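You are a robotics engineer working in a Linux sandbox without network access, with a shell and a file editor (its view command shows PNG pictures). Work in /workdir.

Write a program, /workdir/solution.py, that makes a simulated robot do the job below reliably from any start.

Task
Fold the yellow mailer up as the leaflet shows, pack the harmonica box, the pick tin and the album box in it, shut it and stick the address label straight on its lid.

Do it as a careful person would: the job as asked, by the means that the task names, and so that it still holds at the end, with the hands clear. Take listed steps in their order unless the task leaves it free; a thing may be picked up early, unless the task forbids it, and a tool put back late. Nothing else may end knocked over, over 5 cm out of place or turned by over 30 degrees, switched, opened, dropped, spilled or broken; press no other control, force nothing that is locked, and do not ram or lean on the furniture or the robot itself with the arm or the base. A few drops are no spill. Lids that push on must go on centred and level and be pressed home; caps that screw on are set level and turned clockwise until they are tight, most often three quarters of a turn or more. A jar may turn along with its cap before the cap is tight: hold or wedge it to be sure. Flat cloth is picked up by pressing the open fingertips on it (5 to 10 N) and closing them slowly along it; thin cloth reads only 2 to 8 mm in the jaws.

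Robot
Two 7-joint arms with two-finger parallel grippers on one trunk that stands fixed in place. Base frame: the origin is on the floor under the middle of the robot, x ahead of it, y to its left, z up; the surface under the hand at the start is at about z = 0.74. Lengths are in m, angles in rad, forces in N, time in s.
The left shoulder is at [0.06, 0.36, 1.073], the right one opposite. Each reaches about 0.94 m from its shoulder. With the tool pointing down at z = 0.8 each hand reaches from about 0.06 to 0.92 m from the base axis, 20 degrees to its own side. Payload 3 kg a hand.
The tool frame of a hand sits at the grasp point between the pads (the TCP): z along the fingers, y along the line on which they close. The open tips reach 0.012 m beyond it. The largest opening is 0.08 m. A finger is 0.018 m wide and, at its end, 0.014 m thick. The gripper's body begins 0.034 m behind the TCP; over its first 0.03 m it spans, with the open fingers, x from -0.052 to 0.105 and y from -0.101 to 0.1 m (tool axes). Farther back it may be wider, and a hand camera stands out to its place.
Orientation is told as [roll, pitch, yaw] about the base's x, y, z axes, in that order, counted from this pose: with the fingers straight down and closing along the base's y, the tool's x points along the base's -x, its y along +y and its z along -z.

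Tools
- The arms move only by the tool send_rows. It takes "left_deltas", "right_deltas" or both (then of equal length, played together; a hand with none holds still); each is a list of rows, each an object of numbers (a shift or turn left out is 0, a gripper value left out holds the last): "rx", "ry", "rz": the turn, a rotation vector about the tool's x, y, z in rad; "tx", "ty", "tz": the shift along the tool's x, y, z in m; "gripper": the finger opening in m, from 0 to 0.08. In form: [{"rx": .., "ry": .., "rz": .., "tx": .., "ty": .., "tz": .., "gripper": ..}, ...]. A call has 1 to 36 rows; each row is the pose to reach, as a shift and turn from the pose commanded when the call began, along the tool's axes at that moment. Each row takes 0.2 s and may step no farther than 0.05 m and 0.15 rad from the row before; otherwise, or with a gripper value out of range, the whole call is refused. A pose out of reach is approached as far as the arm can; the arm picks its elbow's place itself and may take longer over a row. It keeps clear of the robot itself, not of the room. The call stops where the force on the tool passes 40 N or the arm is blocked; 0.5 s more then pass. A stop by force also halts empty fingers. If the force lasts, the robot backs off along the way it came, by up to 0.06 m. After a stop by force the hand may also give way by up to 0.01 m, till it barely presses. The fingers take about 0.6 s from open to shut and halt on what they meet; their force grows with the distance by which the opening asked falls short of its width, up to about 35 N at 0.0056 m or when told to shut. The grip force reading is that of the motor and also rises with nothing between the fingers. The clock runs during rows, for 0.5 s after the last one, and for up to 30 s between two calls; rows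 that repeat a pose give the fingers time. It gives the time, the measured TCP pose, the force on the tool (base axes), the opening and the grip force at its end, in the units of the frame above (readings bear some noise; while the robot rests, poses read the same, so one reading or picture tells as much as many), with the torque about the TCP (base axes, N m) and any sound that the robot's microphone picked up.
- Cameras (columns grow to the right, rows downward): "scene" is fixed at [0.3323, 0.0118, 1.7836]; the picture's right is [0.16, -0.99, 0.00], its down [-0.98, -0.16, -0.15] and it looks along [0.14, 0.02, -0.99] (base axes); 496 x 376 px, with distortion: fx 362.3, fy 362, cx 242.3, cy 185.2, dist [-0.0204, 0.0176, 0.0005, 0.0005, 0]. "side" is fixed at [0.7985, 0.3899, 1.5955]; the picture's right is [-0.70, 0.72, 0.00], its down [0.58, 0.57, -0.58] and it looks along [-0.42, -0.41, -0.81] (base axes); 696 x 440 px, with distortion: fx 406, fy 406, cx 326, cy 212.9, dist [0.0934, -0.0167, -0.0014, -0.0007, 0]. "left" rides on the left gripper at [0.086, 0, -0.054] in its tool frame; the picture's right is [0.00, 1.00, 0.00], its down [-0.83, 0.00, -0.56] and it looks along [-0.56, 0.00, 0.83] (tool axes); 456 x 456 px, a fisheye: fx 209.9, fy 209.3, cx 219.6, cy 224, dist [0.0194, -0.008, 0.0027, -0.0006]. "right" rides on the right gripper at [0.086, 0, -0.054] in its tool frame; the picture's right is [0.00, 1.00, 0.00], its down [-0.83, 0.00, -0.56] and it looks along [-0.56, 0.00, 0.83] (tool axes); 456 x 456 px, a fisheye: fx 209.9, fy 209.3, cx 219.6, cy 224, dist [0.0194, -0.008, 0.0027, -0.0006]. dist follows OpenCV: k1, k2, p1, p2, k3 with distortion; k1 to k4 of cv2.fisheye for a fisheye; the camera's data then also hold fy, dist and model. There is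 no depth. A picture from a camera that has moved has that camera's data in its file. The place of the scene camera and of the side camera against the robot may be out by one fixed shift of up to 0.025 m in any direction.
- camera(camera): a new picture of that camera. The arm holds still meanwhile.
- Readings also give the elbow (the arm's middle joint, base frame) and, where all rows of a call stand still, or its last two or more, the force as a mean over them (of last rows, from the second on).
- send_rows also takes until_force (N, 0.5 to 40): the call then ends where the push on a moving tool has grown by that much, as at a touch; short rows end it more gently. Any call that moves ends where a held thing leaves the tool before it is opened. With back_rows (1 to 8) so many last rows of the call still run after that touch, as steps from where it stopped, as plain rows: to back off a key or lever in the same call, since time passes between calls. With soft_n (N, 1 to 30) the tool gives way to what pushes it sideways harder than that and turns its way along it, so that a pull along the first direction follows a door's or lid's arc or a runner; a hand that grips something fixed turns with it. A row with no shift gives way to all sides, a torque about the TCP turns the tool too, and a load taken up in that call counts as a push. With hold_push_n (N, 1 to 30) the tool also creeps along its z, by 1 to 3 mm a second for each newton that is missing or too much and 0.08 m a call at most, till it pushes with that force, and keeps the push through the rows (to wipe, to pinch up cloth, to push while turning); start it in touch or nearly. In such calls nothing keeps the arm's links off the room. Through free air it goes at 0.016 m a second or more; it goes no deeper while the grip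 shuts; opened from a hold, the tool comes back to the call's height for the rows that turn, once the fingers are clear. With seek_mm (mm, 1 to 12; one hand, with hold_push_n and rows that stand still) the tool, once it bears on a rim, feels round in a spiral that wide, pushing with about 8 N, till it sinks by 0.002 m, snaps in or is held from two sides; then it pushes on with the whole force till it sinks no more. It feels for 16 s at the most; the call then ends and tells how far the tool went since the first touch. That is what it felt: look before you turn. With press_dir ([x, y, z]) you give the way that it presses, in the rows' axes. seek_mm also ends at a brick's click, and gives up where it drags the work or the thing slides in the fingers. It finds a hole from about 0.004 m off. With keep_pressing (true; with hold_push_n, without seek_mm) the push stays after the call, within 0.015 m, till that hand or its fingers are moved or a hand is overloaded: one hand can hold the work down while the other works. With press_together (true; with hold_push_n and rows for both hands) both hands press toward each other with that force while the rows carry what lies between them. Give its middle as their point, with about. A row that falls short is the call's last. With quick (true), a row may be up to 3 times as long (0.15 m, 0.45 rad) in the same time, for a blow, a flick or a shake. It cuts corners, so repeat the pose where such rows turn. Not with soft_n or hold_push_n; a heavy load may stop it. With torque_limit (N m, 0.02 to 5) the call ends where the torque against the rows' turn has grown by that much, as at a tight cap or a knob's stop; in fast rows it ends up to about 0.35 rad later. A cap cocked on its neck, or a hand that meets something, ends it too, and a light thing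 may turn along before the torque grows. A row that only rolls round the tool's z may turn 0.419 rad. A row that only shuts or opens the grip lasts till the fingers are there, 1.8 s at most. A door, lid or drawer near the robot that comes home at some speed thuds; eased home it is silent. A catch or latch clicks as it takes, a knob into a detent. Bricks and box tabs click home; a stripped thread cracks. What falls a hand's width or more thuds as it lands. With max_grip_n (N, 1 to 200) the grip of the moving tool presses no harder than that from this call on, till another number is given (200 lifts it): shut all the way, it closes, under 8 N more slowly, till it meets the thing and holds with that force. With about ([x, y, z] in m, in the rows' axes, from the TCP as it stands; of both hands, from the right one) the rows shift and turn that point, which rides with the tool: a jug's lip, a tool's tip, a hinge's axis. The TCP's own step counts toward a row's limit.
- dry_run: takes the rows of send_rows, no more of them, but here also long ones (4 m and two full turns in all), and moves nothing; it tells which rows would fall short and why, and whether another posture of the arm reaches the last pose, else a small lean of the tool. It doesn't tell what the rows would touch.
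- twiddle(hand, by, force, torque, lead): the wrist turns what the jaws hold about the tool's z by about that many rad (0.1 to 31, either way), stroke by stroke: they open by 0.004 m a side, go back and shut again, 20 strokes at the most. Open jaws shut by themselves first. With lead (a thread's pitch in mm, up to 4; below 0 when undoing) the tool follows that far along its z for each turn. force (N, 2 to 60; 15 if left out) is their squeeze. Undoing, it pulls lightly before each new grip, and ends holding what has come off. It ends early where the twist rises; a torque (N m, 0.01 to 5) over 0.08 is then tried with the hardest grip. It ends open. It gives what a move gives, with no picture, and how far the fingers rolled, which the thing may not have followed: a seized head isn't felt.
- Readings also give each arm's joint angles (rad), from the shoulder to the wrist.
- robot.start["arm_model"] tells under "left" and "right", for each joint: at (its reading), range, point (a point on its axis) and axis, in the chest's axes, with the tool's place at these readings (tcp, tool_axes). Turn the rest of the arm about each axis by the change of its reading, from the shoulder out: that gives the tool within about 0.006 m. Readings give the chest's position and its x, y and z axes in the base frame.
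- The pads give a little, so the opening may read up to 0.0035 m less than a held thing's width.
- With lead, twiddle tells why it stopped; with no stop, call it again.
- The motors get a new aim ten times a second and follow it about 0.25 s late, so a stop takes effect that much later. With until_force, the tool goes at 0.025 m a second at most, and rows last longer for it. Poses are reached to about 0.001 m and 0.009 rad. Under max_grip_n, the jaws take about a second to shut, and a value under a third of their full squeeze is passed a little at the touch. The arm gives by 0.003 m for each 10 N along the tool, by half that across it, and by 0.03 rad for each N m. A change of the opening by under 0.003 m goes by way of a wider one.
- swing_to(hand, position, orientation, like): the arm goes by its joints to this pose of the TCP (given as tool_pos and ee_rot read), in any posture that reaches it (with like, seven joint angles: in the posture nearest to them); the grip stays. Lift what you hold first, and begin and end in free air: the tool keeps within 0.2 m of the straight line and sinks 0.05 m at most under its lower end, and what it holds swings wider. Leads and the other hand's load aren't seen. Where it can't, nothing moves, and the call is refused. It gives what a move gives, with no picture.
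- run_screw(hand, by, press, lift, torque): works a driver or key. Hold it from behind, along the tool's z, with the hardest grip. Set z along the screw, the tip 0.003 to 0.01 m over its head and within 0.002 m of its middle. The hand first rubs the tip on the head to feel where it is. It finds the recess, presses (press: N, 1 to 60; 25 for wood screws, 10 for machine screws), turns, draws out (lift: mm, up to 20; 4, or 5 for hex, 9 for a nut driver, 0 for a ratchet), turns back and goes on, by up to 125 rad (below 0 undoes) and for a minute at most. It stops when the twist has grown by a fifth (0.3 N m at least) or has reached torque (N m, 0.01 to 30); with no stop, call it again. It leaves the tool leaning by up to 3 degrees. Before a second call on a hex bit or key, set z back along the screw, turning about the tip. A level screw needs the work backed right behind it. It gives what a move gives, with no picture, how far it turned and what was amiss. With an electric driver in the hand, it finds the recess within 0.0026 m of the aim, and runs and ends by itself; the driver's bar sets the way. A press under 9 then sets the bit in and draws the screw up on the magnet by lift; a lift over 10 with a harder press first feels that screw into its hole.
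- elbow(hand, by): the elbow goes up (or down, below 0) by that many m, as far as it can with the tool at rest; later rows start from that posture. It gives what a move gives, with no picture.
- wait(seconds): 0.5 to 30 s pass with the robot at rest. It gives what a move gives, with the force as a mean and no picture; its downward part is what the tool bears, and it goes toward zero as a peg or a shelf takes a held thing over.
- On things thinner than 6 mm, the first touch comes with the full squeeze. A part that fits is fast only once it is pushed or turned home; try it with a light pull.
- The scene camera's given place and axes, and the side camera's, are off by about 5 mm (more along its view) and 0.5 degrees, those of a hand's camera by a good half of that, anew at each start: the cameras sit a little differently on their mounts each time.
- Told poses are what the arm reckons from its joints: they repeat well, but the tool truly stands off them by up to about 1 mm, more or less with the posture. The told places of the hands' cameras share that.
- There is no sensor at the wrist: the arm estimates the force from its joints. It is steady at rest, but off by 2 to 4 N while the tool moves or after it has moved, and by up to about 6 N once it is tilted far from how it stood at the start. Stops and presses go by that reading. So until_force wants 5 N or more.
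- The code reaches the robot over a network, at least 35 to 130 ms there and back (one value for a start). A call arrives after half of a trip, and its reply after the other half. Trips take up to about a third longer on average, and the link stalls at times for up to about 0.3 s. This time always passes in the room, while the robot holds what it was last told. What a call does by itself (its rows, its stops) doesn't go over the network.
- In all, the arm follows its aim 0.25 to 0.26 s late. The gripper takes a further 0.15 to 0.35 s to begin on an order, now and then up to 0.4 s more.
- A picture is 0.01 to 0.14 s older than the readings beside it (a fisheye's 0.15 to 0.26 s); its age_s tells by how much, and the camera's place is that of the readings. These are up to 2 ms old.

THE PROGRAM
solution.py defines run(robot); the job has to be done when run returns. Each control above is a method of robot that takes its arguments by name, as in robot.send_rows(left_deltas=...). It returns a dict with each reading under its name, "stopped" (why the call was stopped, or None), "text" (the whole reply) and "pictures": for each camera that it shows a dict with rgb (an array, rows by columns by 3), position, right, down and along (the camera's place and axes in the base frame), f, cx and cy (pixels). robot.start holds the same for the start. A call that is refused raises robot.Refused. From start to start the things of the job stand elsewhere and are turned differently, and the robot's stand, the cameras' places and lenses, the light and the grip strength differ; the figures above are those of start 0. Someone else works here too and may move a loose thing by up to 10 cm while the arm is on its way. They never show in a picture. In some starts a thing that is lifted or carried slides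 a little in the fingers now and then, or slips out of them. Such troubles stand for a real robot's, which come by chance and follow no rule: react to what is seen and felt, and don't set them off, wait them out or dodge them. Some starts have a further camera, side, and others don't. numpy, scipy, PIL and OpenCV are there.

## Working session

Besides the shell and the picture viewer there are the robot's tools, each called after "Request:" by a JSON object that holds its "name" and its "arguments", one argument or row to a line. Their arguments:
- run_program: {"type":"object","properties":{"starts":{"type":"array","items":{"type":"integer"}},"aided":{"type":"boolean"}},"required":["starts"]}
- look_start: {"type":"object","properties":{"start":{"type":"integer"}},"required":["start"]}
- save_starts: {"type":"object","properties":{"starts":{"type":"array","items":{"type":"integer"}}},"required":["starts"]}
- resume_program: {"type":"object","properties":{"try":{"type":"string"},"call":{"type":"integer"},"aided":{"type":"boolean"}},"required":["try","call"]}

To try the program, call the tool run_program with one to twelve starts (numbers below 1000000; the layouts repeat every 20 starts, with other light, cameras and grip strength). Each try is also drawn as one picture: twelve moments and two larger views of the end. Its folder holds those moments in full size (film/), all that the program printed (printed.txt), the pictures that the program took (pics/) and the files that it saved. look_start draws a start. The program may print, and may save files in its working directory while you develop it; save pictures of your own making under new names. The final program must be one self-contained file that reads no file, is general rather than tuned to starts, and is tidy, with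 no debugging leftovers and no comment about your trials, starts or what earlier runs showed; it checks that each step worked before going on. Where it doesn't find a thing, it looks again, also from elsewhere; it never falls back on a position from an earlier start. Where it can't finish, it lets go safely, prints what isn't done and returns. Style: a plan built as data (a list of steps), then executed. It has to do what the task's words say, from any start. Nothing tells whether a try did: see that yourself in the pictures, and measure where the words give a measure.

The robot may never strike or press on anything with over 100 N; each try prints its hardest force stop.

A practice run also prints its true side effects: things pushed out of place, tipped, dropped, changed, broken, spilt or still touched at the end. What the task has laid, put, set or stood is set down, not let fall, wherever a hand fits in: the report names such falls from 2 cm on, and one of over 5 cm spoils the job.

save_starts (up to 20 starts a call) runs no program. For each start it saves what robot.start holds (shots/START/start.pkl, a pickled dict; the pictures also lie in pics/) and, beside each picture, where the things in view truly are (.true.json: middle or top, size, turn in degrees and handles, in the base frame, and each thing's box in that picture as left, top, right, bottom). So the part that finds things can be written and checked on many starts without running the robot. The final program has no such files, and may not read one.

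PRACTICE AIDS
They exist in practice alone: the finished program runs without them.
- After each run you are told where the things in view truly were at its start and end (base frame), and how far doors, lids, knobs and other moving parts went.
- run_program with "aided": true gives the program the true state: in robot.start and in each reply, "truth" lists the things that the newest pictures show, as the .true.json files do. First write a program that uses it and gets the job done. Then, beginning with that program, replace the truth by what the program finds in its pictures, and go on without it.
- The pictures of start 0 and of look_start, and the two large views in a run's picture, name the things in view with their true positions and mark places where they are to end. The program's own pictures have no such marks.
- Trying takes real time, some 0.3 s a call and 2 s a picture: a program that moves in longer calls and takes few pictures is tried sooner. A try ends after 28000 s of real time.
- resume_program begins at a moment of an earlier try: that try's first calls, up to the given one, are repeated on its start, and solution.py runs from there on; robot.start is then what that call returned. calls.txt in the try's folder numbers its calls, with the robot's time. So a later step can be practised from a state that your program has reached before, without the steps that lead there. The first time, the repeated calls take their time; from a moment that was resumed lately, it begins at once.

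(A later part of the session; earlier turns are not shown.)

View /workdir/v/scenes0.png

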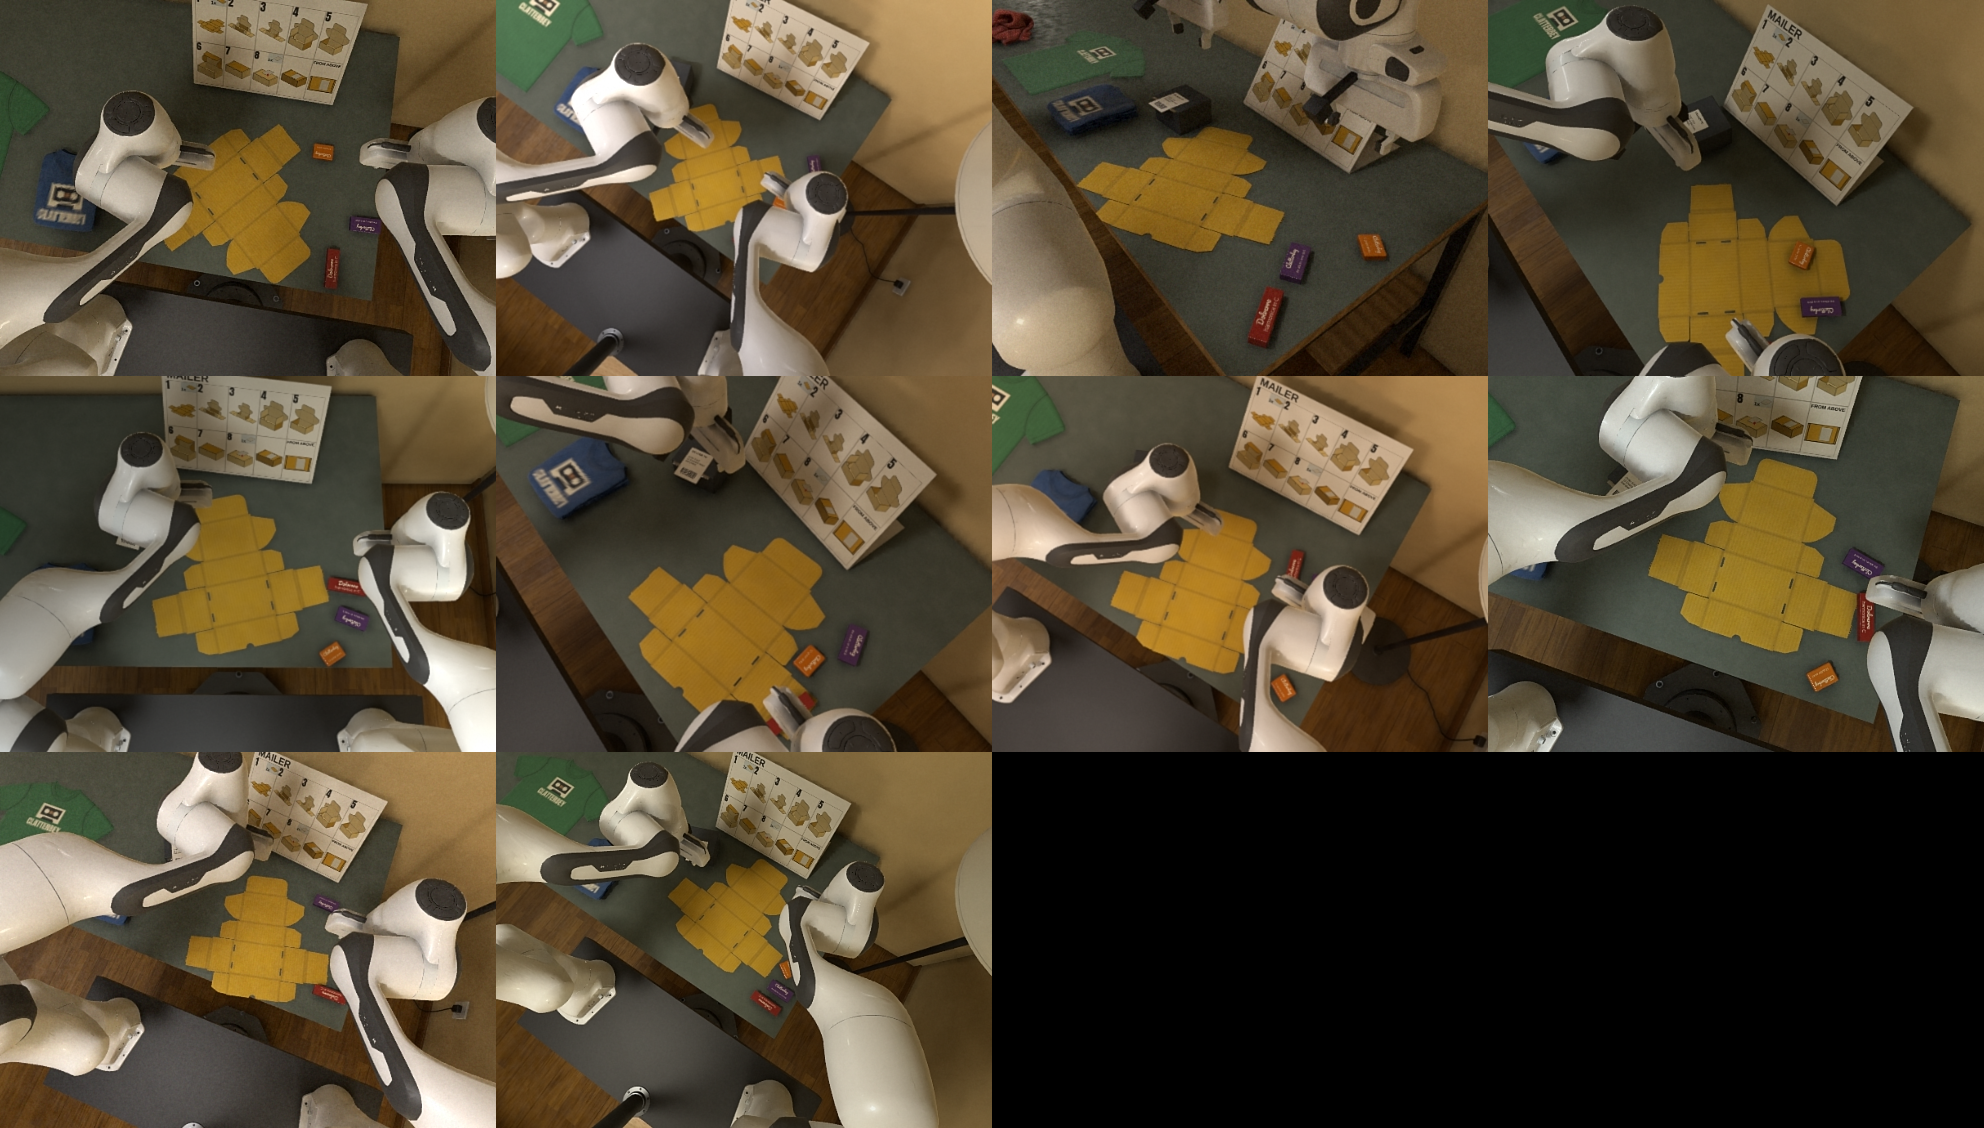

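View /workdir/v/scenes1.png

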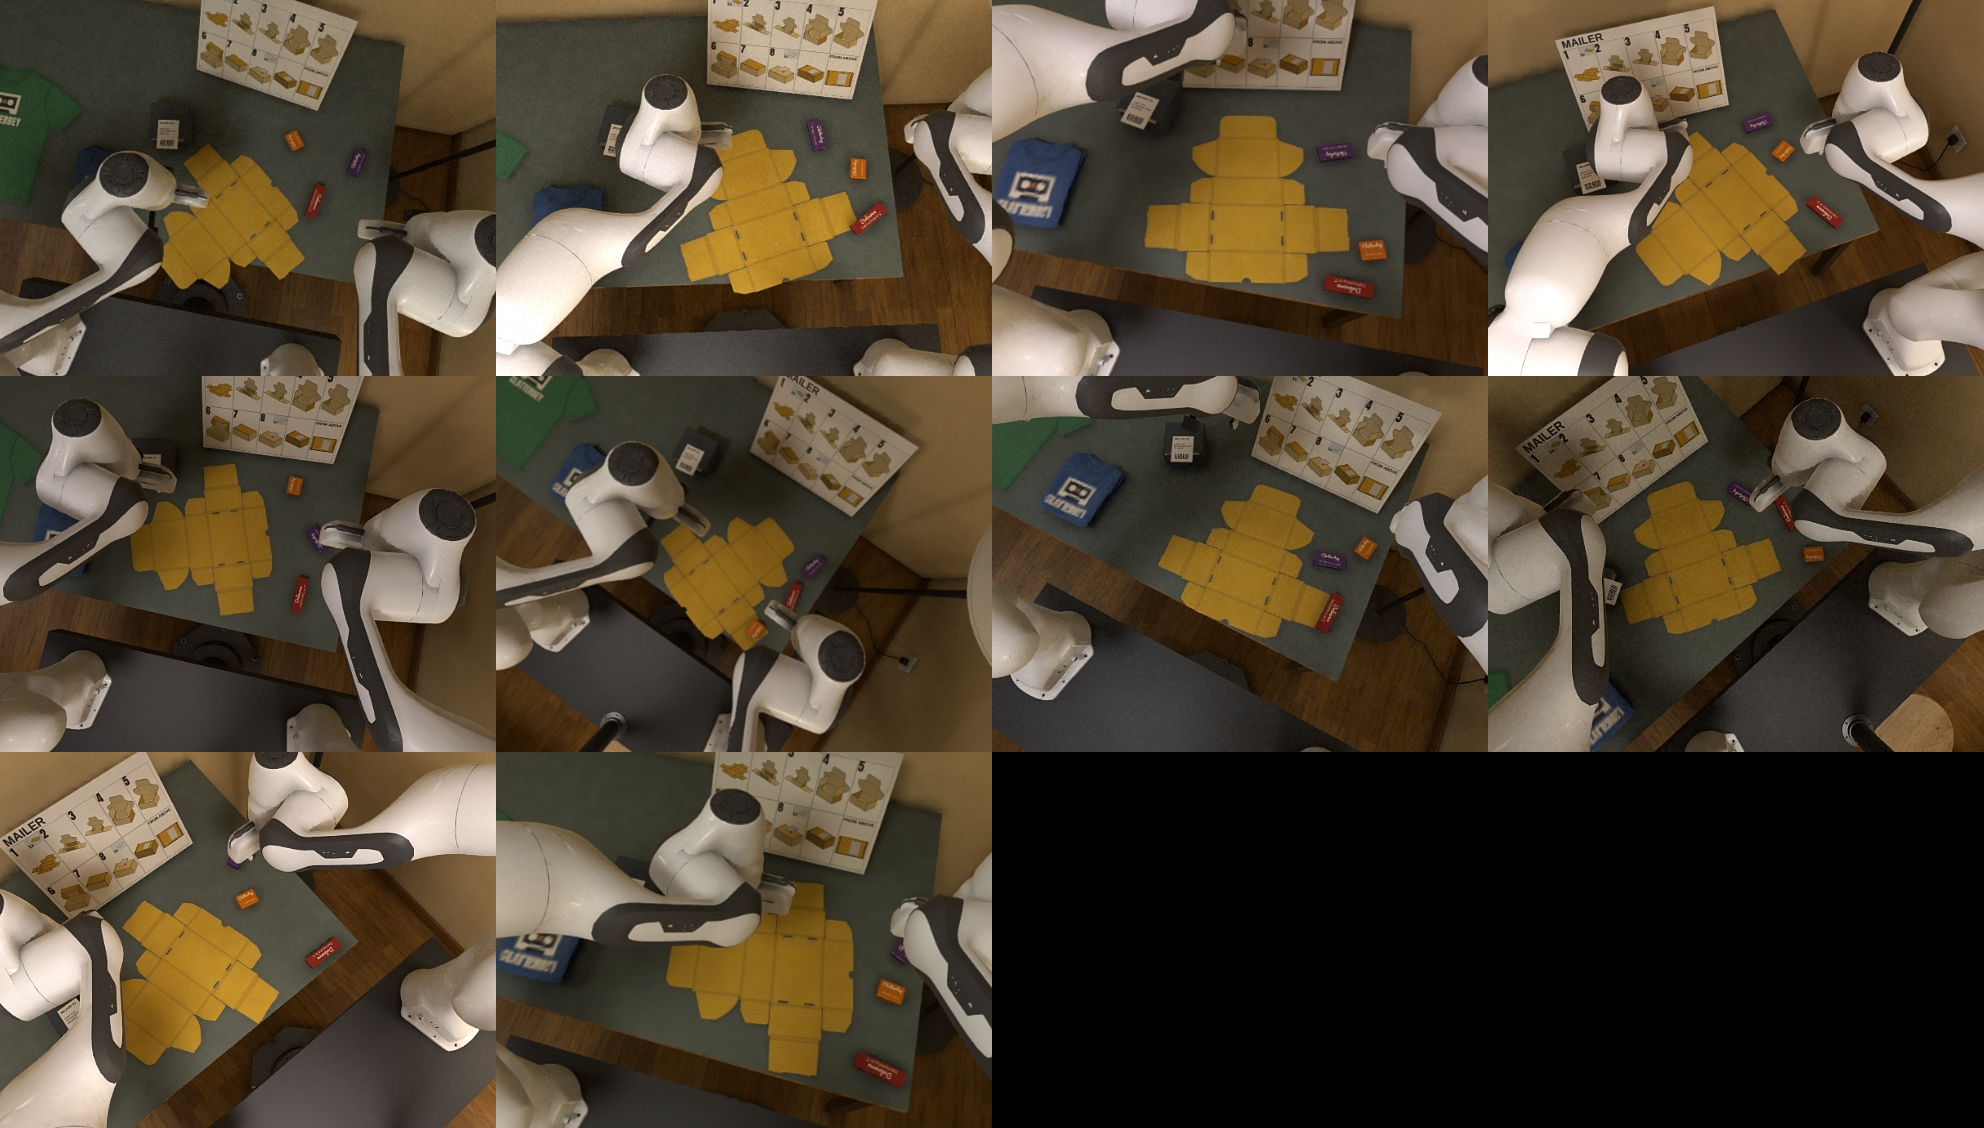

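```bash
cd /workdir; python3 -c "import mujoco; print(mujoco.__version__)"; python3 -c "
import importlib.metadata as m
print(sorted((d.metadata['Name'],d.version) for d in m.distributions()))"; which gcc g++ cc
```

```text
3.10.0
[('PyOpenGL', '3.1.10'), ('absl-py', '2.2.2'), ('etils', '1.12.0'), ('fsspec', '2024.12.0'), ('glfw', '2.10.0'), ('importlib_resources', '6.4.4'), ('mujoco', '3.10.0'), ('numpy', '2.3.5'), ('opencv-python-headless', '4.12.0.88'), ('pillow', '12.3.0'), ('scipy', '1.16.1'), ('typing_extensions', '4.15.0'), ('zipp', '3.21.0')]which: no gcc in (/usr/local/sbin:/usr/local/bin:/usr/sbin:/usr/bin:/sbin:/bin)
which: no g++ in (/usr/local/sbin:/usr/local/bin:/usr/sbin:/usr/bin:/sbin:/bin)
which: no cc in (/usr/local/sbin:/usr/local/bin:/usr/sbin:/usr/bin:/sbin:/bin)
```

```bash
cd /workdir; mkdir -p src; cat > src/base0.py <<'E'
import numpy as np, cv2, pickle, json
from scipy.spatial.transform import Rotation as Rot
R0=np.diag([-1.,1,-1])
def rot_of(rpy): return Rot.from_euler('xyz',rpy).as_matrix()@R0
class Bot:
    def __init__(s,robot):
        s.r=robot; s.last=robot.start
        s.cmd={h:s.pose(h) for h in ('left','right')}
    def pose(s,h): return np.array(s.last[h+'_tool_pos']),rot_of(s.last[h+'_ee_rot'])
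    def move(s,grip={},v=0.045,w=0.14,hold=0,opts={},**T):
        n=1
        for h,(p,R) in T.items():
            p0,Q=s.cmd[h]
            n=max(n,int(np.ceil(np.linalg.norm(np.array(p)-p0)/v)),int(np.ceil(Rot.from_matrix(Q.T@R).magnitude()/w)))
        a={}
        for h,(p,R) in T.items():
            p0,Q=s.cmd[h]; d=Q.T@(np.array(p)-p0); rv=Rot.from_matrix(Q.T@R).as_rotvec()
            rows=[]
            for i in list(range(1,n+1))+[n]*hold:
                f=i/n
                row=dict(zip(('tx','ty','tz','rx','ry','rz'),map(float,np.r_[d*f,rv*f])))
                if h in grip: row['gripper']=grip[h]
                rows.append(row)
            a[h+'_deltas']=rows
        s.last=s.r.send_rows(**a,**opts)
        for h,(p,R) in T.items():
            s.cmd[h]=(np.array(p,float),R) if not s.last['stopped'] else s.pose(h)
        return s.last
E
cat src/base0.py > solution.py; cat >> solution.py <<'E'
def run(robot):
    b=Bot(robot)
    print([m for m in dir(robot) if not m.startswith('_')])
    out=[]
    def snap(c):
        r=robot.camera(camera=c); out.append(r); return r
    r=b.move(left=([0.45,0.4,1.05],R0),right=([0.45,-0.4,1.05],R0))
    print(r['text'], r.keys(), r.get('pictures',{}).keys())
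    r=snap('scene'); print(r['text'], r.keys()); print(json.dumps(r['truth']))
    snap('side')
    # leaflet at 0.897 0.099 0.873 yaw -80
    for y in (0.17,0.06,-0.05):
      for z in (0.97,0.87):
        b.move(left=([0.76-(0.97-z)*0.6,y,z],rot_of([0,-0.35,0.17])),hold=1); snap('left')
    b.move(left=([0.56,0.0,0.98],rot_of([0,0.55,0.0])),hold=1); snap('left')
    for x,y in ((0.47,0.08),(0.47,-0.13),(0.66,-0.03)):
        b.move(left=([x,y,0.85],rot_of([0,0.55,0.0])),hold=1); snap('left')
    b.move(left=([0.58,0.3,0.92],rot_of([0,0.55,0.0])),hold=1); snap('left')
    b.move(left=([0.5,0.33,0.85],rot_of([0,-0.4,-0.4])),hold=1); snap('left')
    pickle.dump(out,open('out.pkl','wb'))
E
```

```text
(no output)
```

Request:
{"name": "run_program", "arguments": {
  "starts": [7],
  "aided": true
}}

```text
start 7: the program ran to its end; ended at 28 s after 27 calls; force stops 0; side effects: none; picture: runs/002_start7/film.png
truly, at the start (base frame, m): yellow mailer middle [0.49, -0.028, 0.742], turned -89.0 degrees; harmonica box middle [0.5, -0.288, 0.752], turned -164.0 degrees; yellow mailer inside top [0.494, -0.028, 0.743], turned -89.0 degrees; pick tin middle [0.346, -0.234, 0.748], turned 135.0 degrees; album box middle [0.612, -0.252, 0.748], turned 78.0 degrees; address label middle [0.595, 0.294, 0.815], turned -113.0 degrees; label feeder middle [0.631, 0.279, 0.777], turned -113.0 degrees; yellow mailer left lid wing middle [0.671, 0.078, 0.741], turned to 0.0 degrees (shut 90.0, open 0.0); yellow mailer left back ear middle [0.579, 0.083, 0.741], turned to 0.0 degrees (shut 90.0, open 0.0); leaflet middle [0.897, 0.099, 0.873], turned -80.0 degrees; yellow mailer right inner wall middle [0.493, -0.229, 0.741], turned to -0.0 degrees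 (shut 90.0, open 0.0); yellow mailer lid middle [0.672, -0.026, 0.741], turned to -0.0 degrees (shut 90.0, open 0.0); yellow mailer left wall top middle [0.488, 0.134, 0.742], turned to -0.0 degrees (shut 90.0, open 0.0); yellow mailer left inner wall middle [0.487, 0.173, 0.742], turned to -0.0 degrees (shut 90.0, open 0.0); yellow mailer right wall top middle [0.492, -0.191, 0.742], turned to -0.0 degrees (shut 90.0, open 0.0); yellow mailer left outer wall middle [0.488, 0.096, 0.742], turned to -0.0 degrees (shut 90.0, open 0.0)
truly, at the end (base frame, m): yellow mailer middle [0.49, -0.028, 0.742], turned -89.0 degrees; harmonica box middle [0.5, -0.288, 0.752], turned -164.0 degrees; yellow mailer inside top [0.494, -0.028, 0.743], turned -89.0 degrees; pick tin middle [0.346, -0.234, 0.748], turned 135.0 degrees; album box middle [0.612, -0.252, 0.748], turned 78.0 degrees; address label middle [0.595, 0.294, 0.815], turned -113.0 degrees; label feeder middle [0.631, 0.279, 0.777], turned -113.0 degrees; yellow mailer left inner wall middle [0.487, 0.173, 0.742], turned to -0.0 degrees (shut 90.0, open 0.0); folded blue t-shirt middle [0.45, 0.51, 0.771], turned -89.0 degrees; yellow mailer left wall top middle [0.488, 0.134, 0.742], turned to -0.0 degrees (shut 90.0, open 0.0); folded blue t-shirt middle [0.46, 0.515, 0.75], turned -91.0 degrees; yellow mailer left outer wall middle [0.488, 0.096, 0.742], turned to -0.0 degrees (shut 90.0, open 0.0); yellow mailer left front ear middle [0.398, 0.08, 0.742], turned to -0.0 degrees (shut 90.0, open 0.0); yellow mailer left back ear middle [0.579, 0.083, 0.741], turned to 0.0 degrees (shut 90.0, open 0.0); yellow mailer left lid wing middle [0.671, 0.078, 0.741], turned to 0.0 degrees (shut 90.0, open 0.0);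 yellow mailer right inner wall middle [0.493, -0.229, 0.741], turned to -0.0 degrees (shut 90.0, open 0.0)
truly, parts that move: yellow mailer left lid wing turns from 90 (shut) to 0 (open) degrees: 0 at the start, 0 to 0 on the way, 0 at the end; yellow mailer left back ear turns from 90 (shut) to 0 (open) degrees: 0 at the start, 0 to 0 on the way, 0 at the end; yellow mailer right inner wall turns from 90 (shut) to 0 (open) degrees: -0 at the start, -0 to -0 on the way, -0 at the end; yellow mailer lid turns from 90 (shut) to 0 (open) degrees: -0 at the start, -0 to -0 on the way, -0 at the end; yellow mailer left wall top turns from 90 (shut) to 0 (open) degrees: -0 at the start, -0 to -0 on the way, -0 at the end; yellow mailer left inner wall turns from 90 (shut) to 0 (open) degrees: -0 at the start, -0 to -0 on the way, -0 at the end; yellow mailer right wall top turns from 90 (shut) to 0 (open) degrees: -0 at the start, -0 to -0 on the way, -0 at the end; yellow mailer left outer wall turns from 90 (shut) to 0 (open) degrees: -0 at the start, -0 to -0 on the way, -0 at the end
"foot_top_z": [0.74, 0.763]}, {"name": "yellow mailer inside", "top": [0.494, -0.028, 0.743], "size": [0.132, 0.086], "yaw": -89.0}, {"name": "pick tin", "centre": [0.346, -0.234, 0.748], "size": [0.058, 0.044, 0.016], "yaw": 135.0, "tilt": 0, "foot_top_z": [0.74, 0.756]}, {"name": "album box", "centre": [0.612, -0.252, 0.748], "size": [0.085, 0.04, 0.016], "yaw": 78.0, "tilt": 0, "foot_top_z": [0.74, 0.756]}, {"name": "address label", "centre": [0.595, 0.294, 0.815], "size": [0.062, 0.088, 0.0], "yaw": -113.0, "tilt": 0, "foot_top_z": [0.814, 0.816]}, {"name": "folded blue t-shirt", "centre": [0.45, 0.51, 0.771], "size": [0.189, 0.229, 0.021], "yaw": -89.0, "tilt": 0, "foot_top_z": [0.761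, 0.782]}, {"name": "folded blue t-shirt", "centre": [0.46, 0.515, 0.75], "size": [0.189, 0.229, 0.021], "yaw": -91.0, "tilt": 0, "foot_top_z": [0.738, 0.762]}, {"name": "label feeder", "centre": [0.631, 0.279, 0.777], "size": [0.12, 0.118, 0.075], "yaw": -113.0, "tilt": 0, "foot_top_z": [0.74, 0.815]}, {"name": "yellow mailer right inner wall", "centre": [0.493, -0.229, 0.741], "handles": [[0.493, -0.257, 0.741]], "moves": "turns", "axis": [-1.0, -0.01, 0.0], "pivot": [0.492, -0.194, 0.742], "now": -0.0, "shut_open": [90.0, 0.0]}, {"name": "yellow mailer right wall top", "centre": [0.492, -0.191, 0.742], "moves": "turns", "axis": [-1.0, -0.01, 0.0], "pivot": [0.492, -0.188, 0.742], "now": -0.0, "shut_open": [90.0, 0.0]}, {"name": "yellow mailer left inner wall", "centre": [0.487, 0.173, 0.742], "handles": [[0.487, 0.2, 0.742]], "moves": "turns", "axis": [1.0, 0.01, 0.0], "pivot": [0.488, 0.138, 0.742], "now": -0.0, "shut_open": [90.0, 0.0]}, {"name": "yellow mailer right outer wall", "centre": [0.492, -0.152, 0.742], "moves": "turns", "axis": [-1.0, -0.01, 0.0], "pivot": [0.491, -0.117, 0.742], "now": 0.0, "shut_open": [90.0, 0.0]}, {"name": "yellow mailer right front ear", "centre": [0.401, -0.14, 0.742], "handles": [[0.405, -0.159, 0.742]], "moves": "turns", "axis": [-1.0, -0.01, 0.0], "pivot": [0.399, -0.115, 0.742], "now": -0.0, "shut_open": [90.0, 0.0]}, {"name": "yellow mailer left wall top", "centre": [0.488, 0.134, 0.742], "moves": "turns", "axis": [1.0, 0.01, 0.0], "pivot": [0.488, 0.131, 0.742], "now": -0.0, "shut_open": [90.0, 0.0]}, {"name": "yellow mailer right back ear", "centre": [0.582, -0.137, 0.741], "handles": [[0.579, -0.156, 0.741]], "moves": "turns", "axis": [-1.0, -0.01, 0.0], "pivot": [0.584, -0.112, 0.741], "now": 0.0, "shut_open": [90.0, 0.0]}]
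```

```bash
cd /workdir; ls runs runs/*/ runs/*/pics runs/*/film; cut -c1-1500 runs/002_start7/printed.txt; cat runs/002_start7/calls.txt | cut -c1-200
```

```text
runs:
002_start7

runs/002_start7/:
calls.txt
film
film.png
out.pkl
pics
printed.txt
solution.py

runs/002_start7/film:
00_0s.png
01_2s.png
02_2s.png
03_8s.png
04_8s.png
05_16s.png
06_16s.png
07_22s.png
08_22s.png
09_28s.png
10_28s.png
11_28s.png

runs/002_start7/pics:
000_left.json
000_left.png
000_right.json
000_right.png
000_scene.json
000_scene.png
000_side.json
000_side.png
002_scene.json
002_scene.png
003_side.json
003_side.png
005_left.json
005_left.png
007_left.json
007_left.png
010_left.json
010_left.png
012_left.json
012_left.png
014_left.json
014_left.png
016_left.json
016_left.png
019_left.json
019_left.png
021_left.json
021_left.png
023_left.json
023_left.png
026_left.json
026_left.png
028_left.json
028_left.png
031_left.json
031_left.png
['Refused', 'start']
time_s: 2.2
left_tool_pos: [0.4492, 0.3992, 1.0496]
left_ee_rot: [-0.003, -0.003, 0.0]
left_ft_force: [1.8, -1.3, 0.9]
left_torque: [0.25, 0.13, -0.15]
left_gripper_width: 0.0801
left_grip_force: 0.0
left_joint angles: [0.04, -0.463, -0.136, 2.595, -0.068, 1.002, -0.045]
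left_elbow: [-0.0069, 0.3741, 1.3921]
right_tool_pos: [0.4502, -0.3999, 1.0495]
right_ee_rot: [0.0, 0.002, 0.005]
right_ft_force: [-0.5, 0.5, 1.2]
right_torque: [-0.1, 0.02, 0.09]
right_gripper_width: 0.0801
right_grip_force: 0.1
right_joint angles: [-0.035, -0.456, -0.065, 2.592, -0.035, 1.005, -0.079]
right_elbow: [-0.0049, -0.3629, 1.3929]
left joints allow a turn about the tool's z of: [4.363, -2.967]
right joints allow a turn about the tool's z of: [2.967, -4.363]
chest position: [0.0004, -0.0001, 1.0731]
chest axes: [[1.0, 0.0, -0.0003], [0.0, 1.0, 0.0], [0.0003, 0.0, 1.0]] dict_keys(['stopped', 'text', 'time_s', 'left_tool_pos', 'left_ee_rot', 'left_ft_force', 'left_torque', 'left_gripper_width', 'left_grip_force', 'left_joint angles', 'left_elbow', 'right_tool_pos', 'right_ee_rot', 'right_ft_force', 'right_torque', 'right_gripper_width', 'right_grip_force', 'right_joint angles', 'right_elbow', "left joints allow a turn about the tool's z of", "right joints allow a turn about the tool's z of", 'chest position', 'chest axes', 'truth', 'pictures']) dict_keys([])
taken dict_keys(['stopped', 'text', 'taken', 'truth', 'pictures'])
[{"name": "yellow mailer", "centre": [0.49, -0.028, 0.742], "size": [0.176, 0.113, 0.003], "yaw": -89.0, "tilt": 0, "foot_top_z": [0.74, 0.743]}, {"name": "harmonica box", "centre": [0.5, -0.288, 0.752], "size": [0.106, 0.032, 0.02], "yaw": -164.0, "tilt": 6, "foot_top_z": [0.74, 0.763]}, {"name": "yellow mailer inside", "top": [0.494, -0.028, 0.743], "size": [0.132, 0.086], "yaw": -89.0}, {"name": "pick tin", "centre": [0.346, -0.234, 0.748], "size": [0.058, 0.044, 0.016], "yaw": 135.0, "tilt": 0, "foot_top_z": [0.74, 0.756]}, {"name": "album box", "centre": [0.612, -0.252, 0.748], "size": [0.085, 0.04, 0.016], "yaw": 78.0, "tilt": 0, "foot_top_z":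 [0.74, 0.756]}, {"name": "address label", "centre": [0.595, 0.294, 0.815], "size": [0.062, 0.088, 0.0], "yaw": -113.0, "tilt": 0, "foot_top_z": [0.814, 0.816]}, {"name": "folded blue t-shirt", "centre": [0.45, 0.51, 0.771], "size": [0.189, 0.229, 0.021], "yaw": -89.0, "tilt": 0, "foot_top_z": [0.761, 0.782]}, {"name": "folded blue t-shirt", "centre": [0.46, 0.515, 0.75], "size": [0.189, 0.229, 0.021], "yaw": -91.0, "tilt": 0, "foot_top_z": [0.738, 0.762]}, {"name": "label feeder", "centre": [0.631, 0.279, 0.777], "size": [0.12, 0.118, 0.075], "yaw": -113.0, "tilt": 0, "foot_top_z": [0.74, 0.815]}, {"name": "yellow mailer right inner wall", "centre": [0.493, -0.229, 0.741], "handles": [[0.493, -0.257, 0.741]], "moves": "turns", "axis": [-1.0, -0.01, 0.0], "pivot": [0.492, -0.194, 0.742], "now": -0.0, "shut_open": [90.0, 0.0]}, {"na
1 2.2 s send_rows
2 2.2 s camera
3 2.3 s camera
4 5.0 s send_rows
5 5.0 s camera
6 6.4 s send_rows
7 6.5 s camera
8 8.2 s send_rows
9 8.2 s camera
10 9.5 s send_rows
11 9.6 s camera
12 11.2 s send_rows
13 11.2 s camera
14 12.6 s send_rows
15 12.6 s camera
16 15.5 s send_rows
17 15.8 s camera
18 18.1 s send_rows
19 18.1 s camera
20 20.0 s send_rows
21 20.1 s camera
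22 21.8 s send_rows
23 21.9 s camera
24 24.7 s send_rows
25 24.8 s camera
26 27.6 s send_rows
27 27.7 s camera
```

View /workdir/runs/002_start7/film.png

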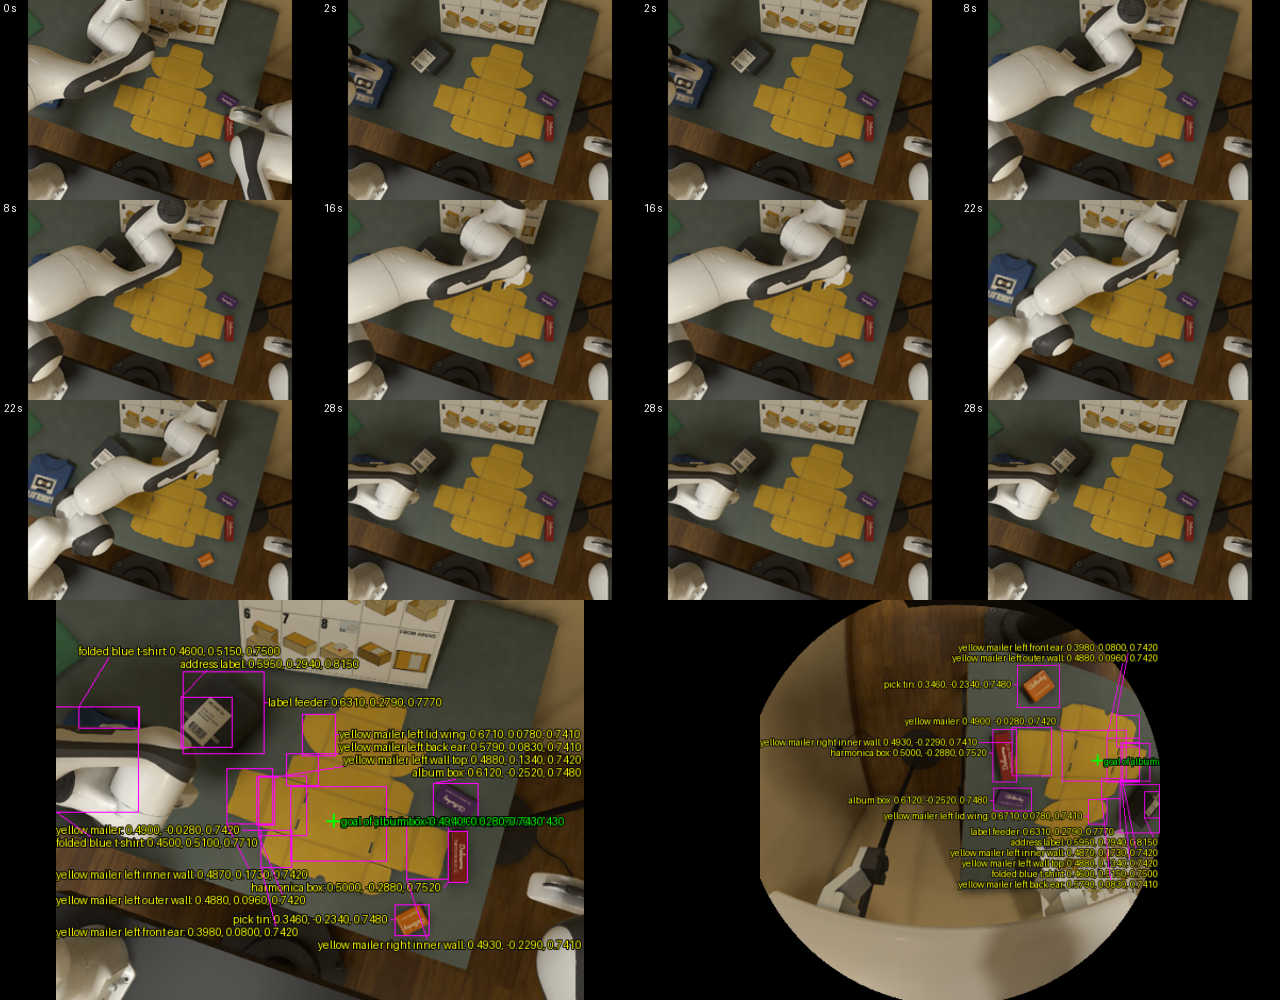

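```bash
cd /workdir; cat > mont.py <<'E'
import sys,cv2,numpy as np,glob,os
def mont(files,out,cols=4,h=456,rot=False):
    ims=[]
    for f in files:
        im=cv2.imread(f)
        if rot and ('left' in f or 'right' in f): im=im[::-1,::-1].copy()
        im=cv2.resize(im,(int(im.shape[1]*h/im.shape[0]),h),interpolation=cv2.INTER_CUBIC)
        cv2.putText(im,os.path.basename(f)[:-4],(3,14),0,0.5,(0,255,255),1); ims.append(im)
    w=max(i.shape[1] for i in ims)
    ims=[np.pad(i,((0,0),(0,w-i.shape[1]),(0,0))) for i in ims]
    while len(ims)%cols: ims.append(ims[0]*0)
    cv2.imwrite(out,np.vstack([np.hstack(ims[i:i+cols]) for i in range(0,len(ims),cols)]))
if __name__=='__main__':
    mont(sys.argv[3:],'/workdir/v/m.png',int(sys.argv[1]),int(sys.argv[2]),True)
E
python3 mont.py 4 456 $(ls runs/002_start7/pics/0*_left.png | tail -12)
```

```text
(no output)
```

View /workdir/v/m.png

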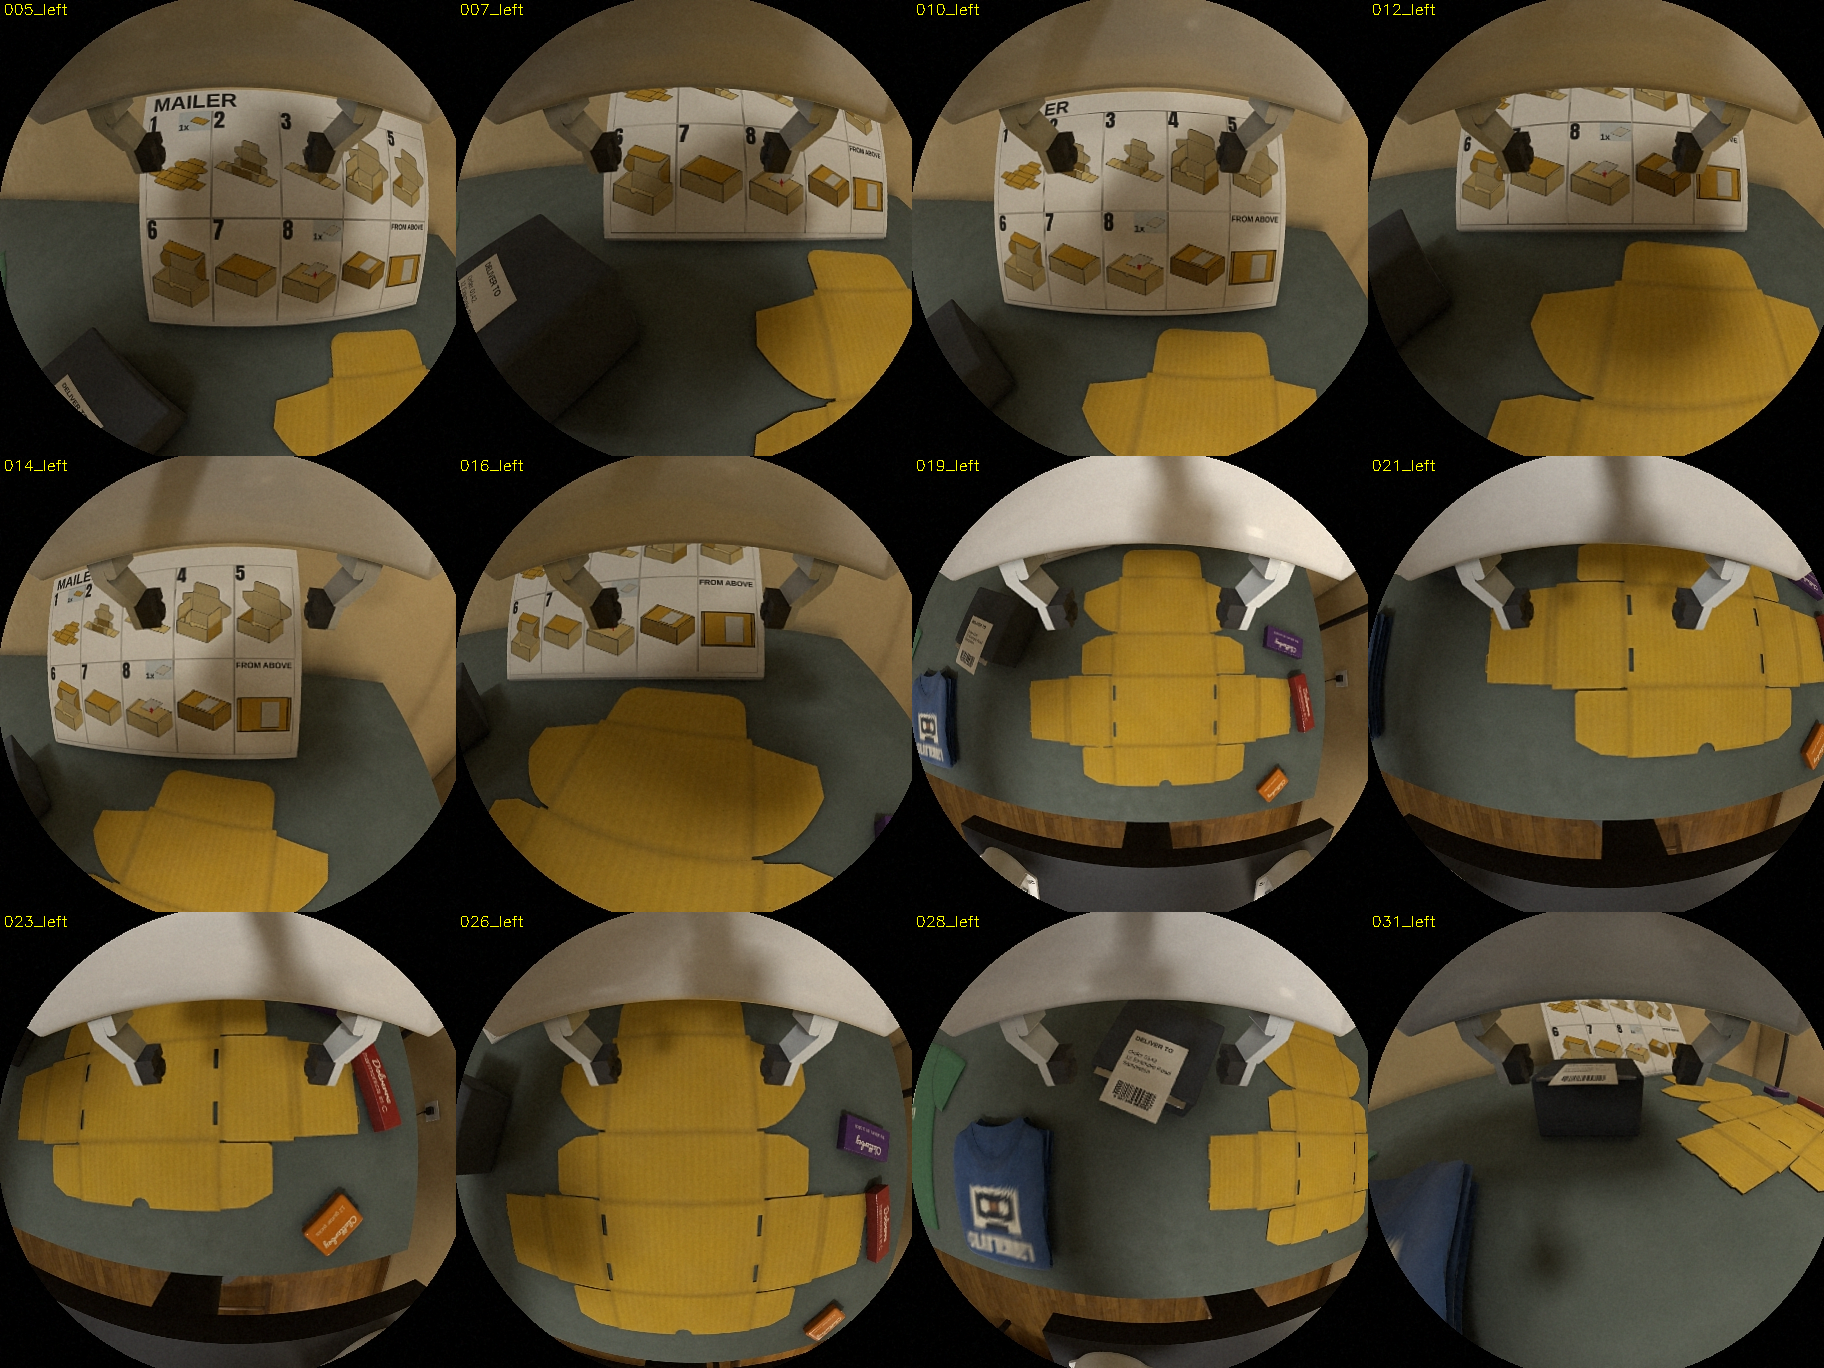

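```bash
cd /workdir; cat > camt.py <<'E'
import numpy as np, cv2, json
def load(f):
    c=json.load(open(f[:-4]+'.json')); c['rgb']=cv2.imread(f)[:,:,::-1]; return c
def project(c,P):
    P=np.asarray(P,float); d=P-np.array(c['position'])
    x,y,z=d@np.array(c['right']),d@np.array(c['down']),d@np.array(c['along'])
    k=c['dist']
    if c['model']=='fisheye':
        r=np.hypot(x,y)+1e-12; t=np.arctan2(r,z); t2=t*t
        s=t*(1+t2*(k[0]+t2*(k[1]+t2*(k[2]+t2*k[3]))))/r
        s=np.where(t<1.5,s,1e3)
        u,v=x*s,y*s
    else:
        z=np.maximum(z,1e-3); a,b=x/z,y/z; r2=np.minimum(a*a+b*b,2); s=1+r2*(k[0]+r2*(k[1]+r2*k[4]))
        u=a*s+2*k[2]*a*b+k[3]*(r2+2*a*a); v=b*s+k[2]*(r2+2*b*b)+2*k[3]*a*b
    return np.stack([c['cx']+c['f']*u,c['cy']+c['fy']*v],-1)
def rect(c,o,ex,ey,xr,yr,res):
    X,Y=np.meshgrid(np.arange(xr[0],xr[1],res),np.arange(yr[1],yr[0],-res))
    P=np.array(o)+X[...,None]*np.array(ex)+Y[...,None]*np.array(ey)
    uv=project(c,P).astype(np.float32)
    return cv2.remap(np.ascontiguousarray(c['rgb']),uv[...,0],uv[...,1],cv2.INTER_CUBIC)
E
python3 -c "
from camt import *
a=np.radians(-80); ex=np.array([np.cos(a),np.sin(a),0]); n=np.array([-np.sin(a),np.cos(a),0])
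t=np.radians(25); ey=n*np.sin(t)+np.array([0,0,np.cos(t)])
o=np.array([0.897,0.099,0.873])-n*0.035
ims=[rect(load(f'runs/002_start7/pics/{k}_left.png'),o,ex,ey,(-.23,.23),(-.16,.14),0.0005) for k in ('005','010','014','012')]
M=np.vstack([np.hstack(ims[:2]),np.hstack(ims[2:])]).astype(float)*1.6
cv2.imwrite('v/m.png',np.clip(M,0,255)[:,:,::-1])
"
```

```text
[ WARN:0@0.769] global loadsave.cpp:1063 imwrite_ Unsupported depth image for selected encoder is fallbacked to CV_8U.
```

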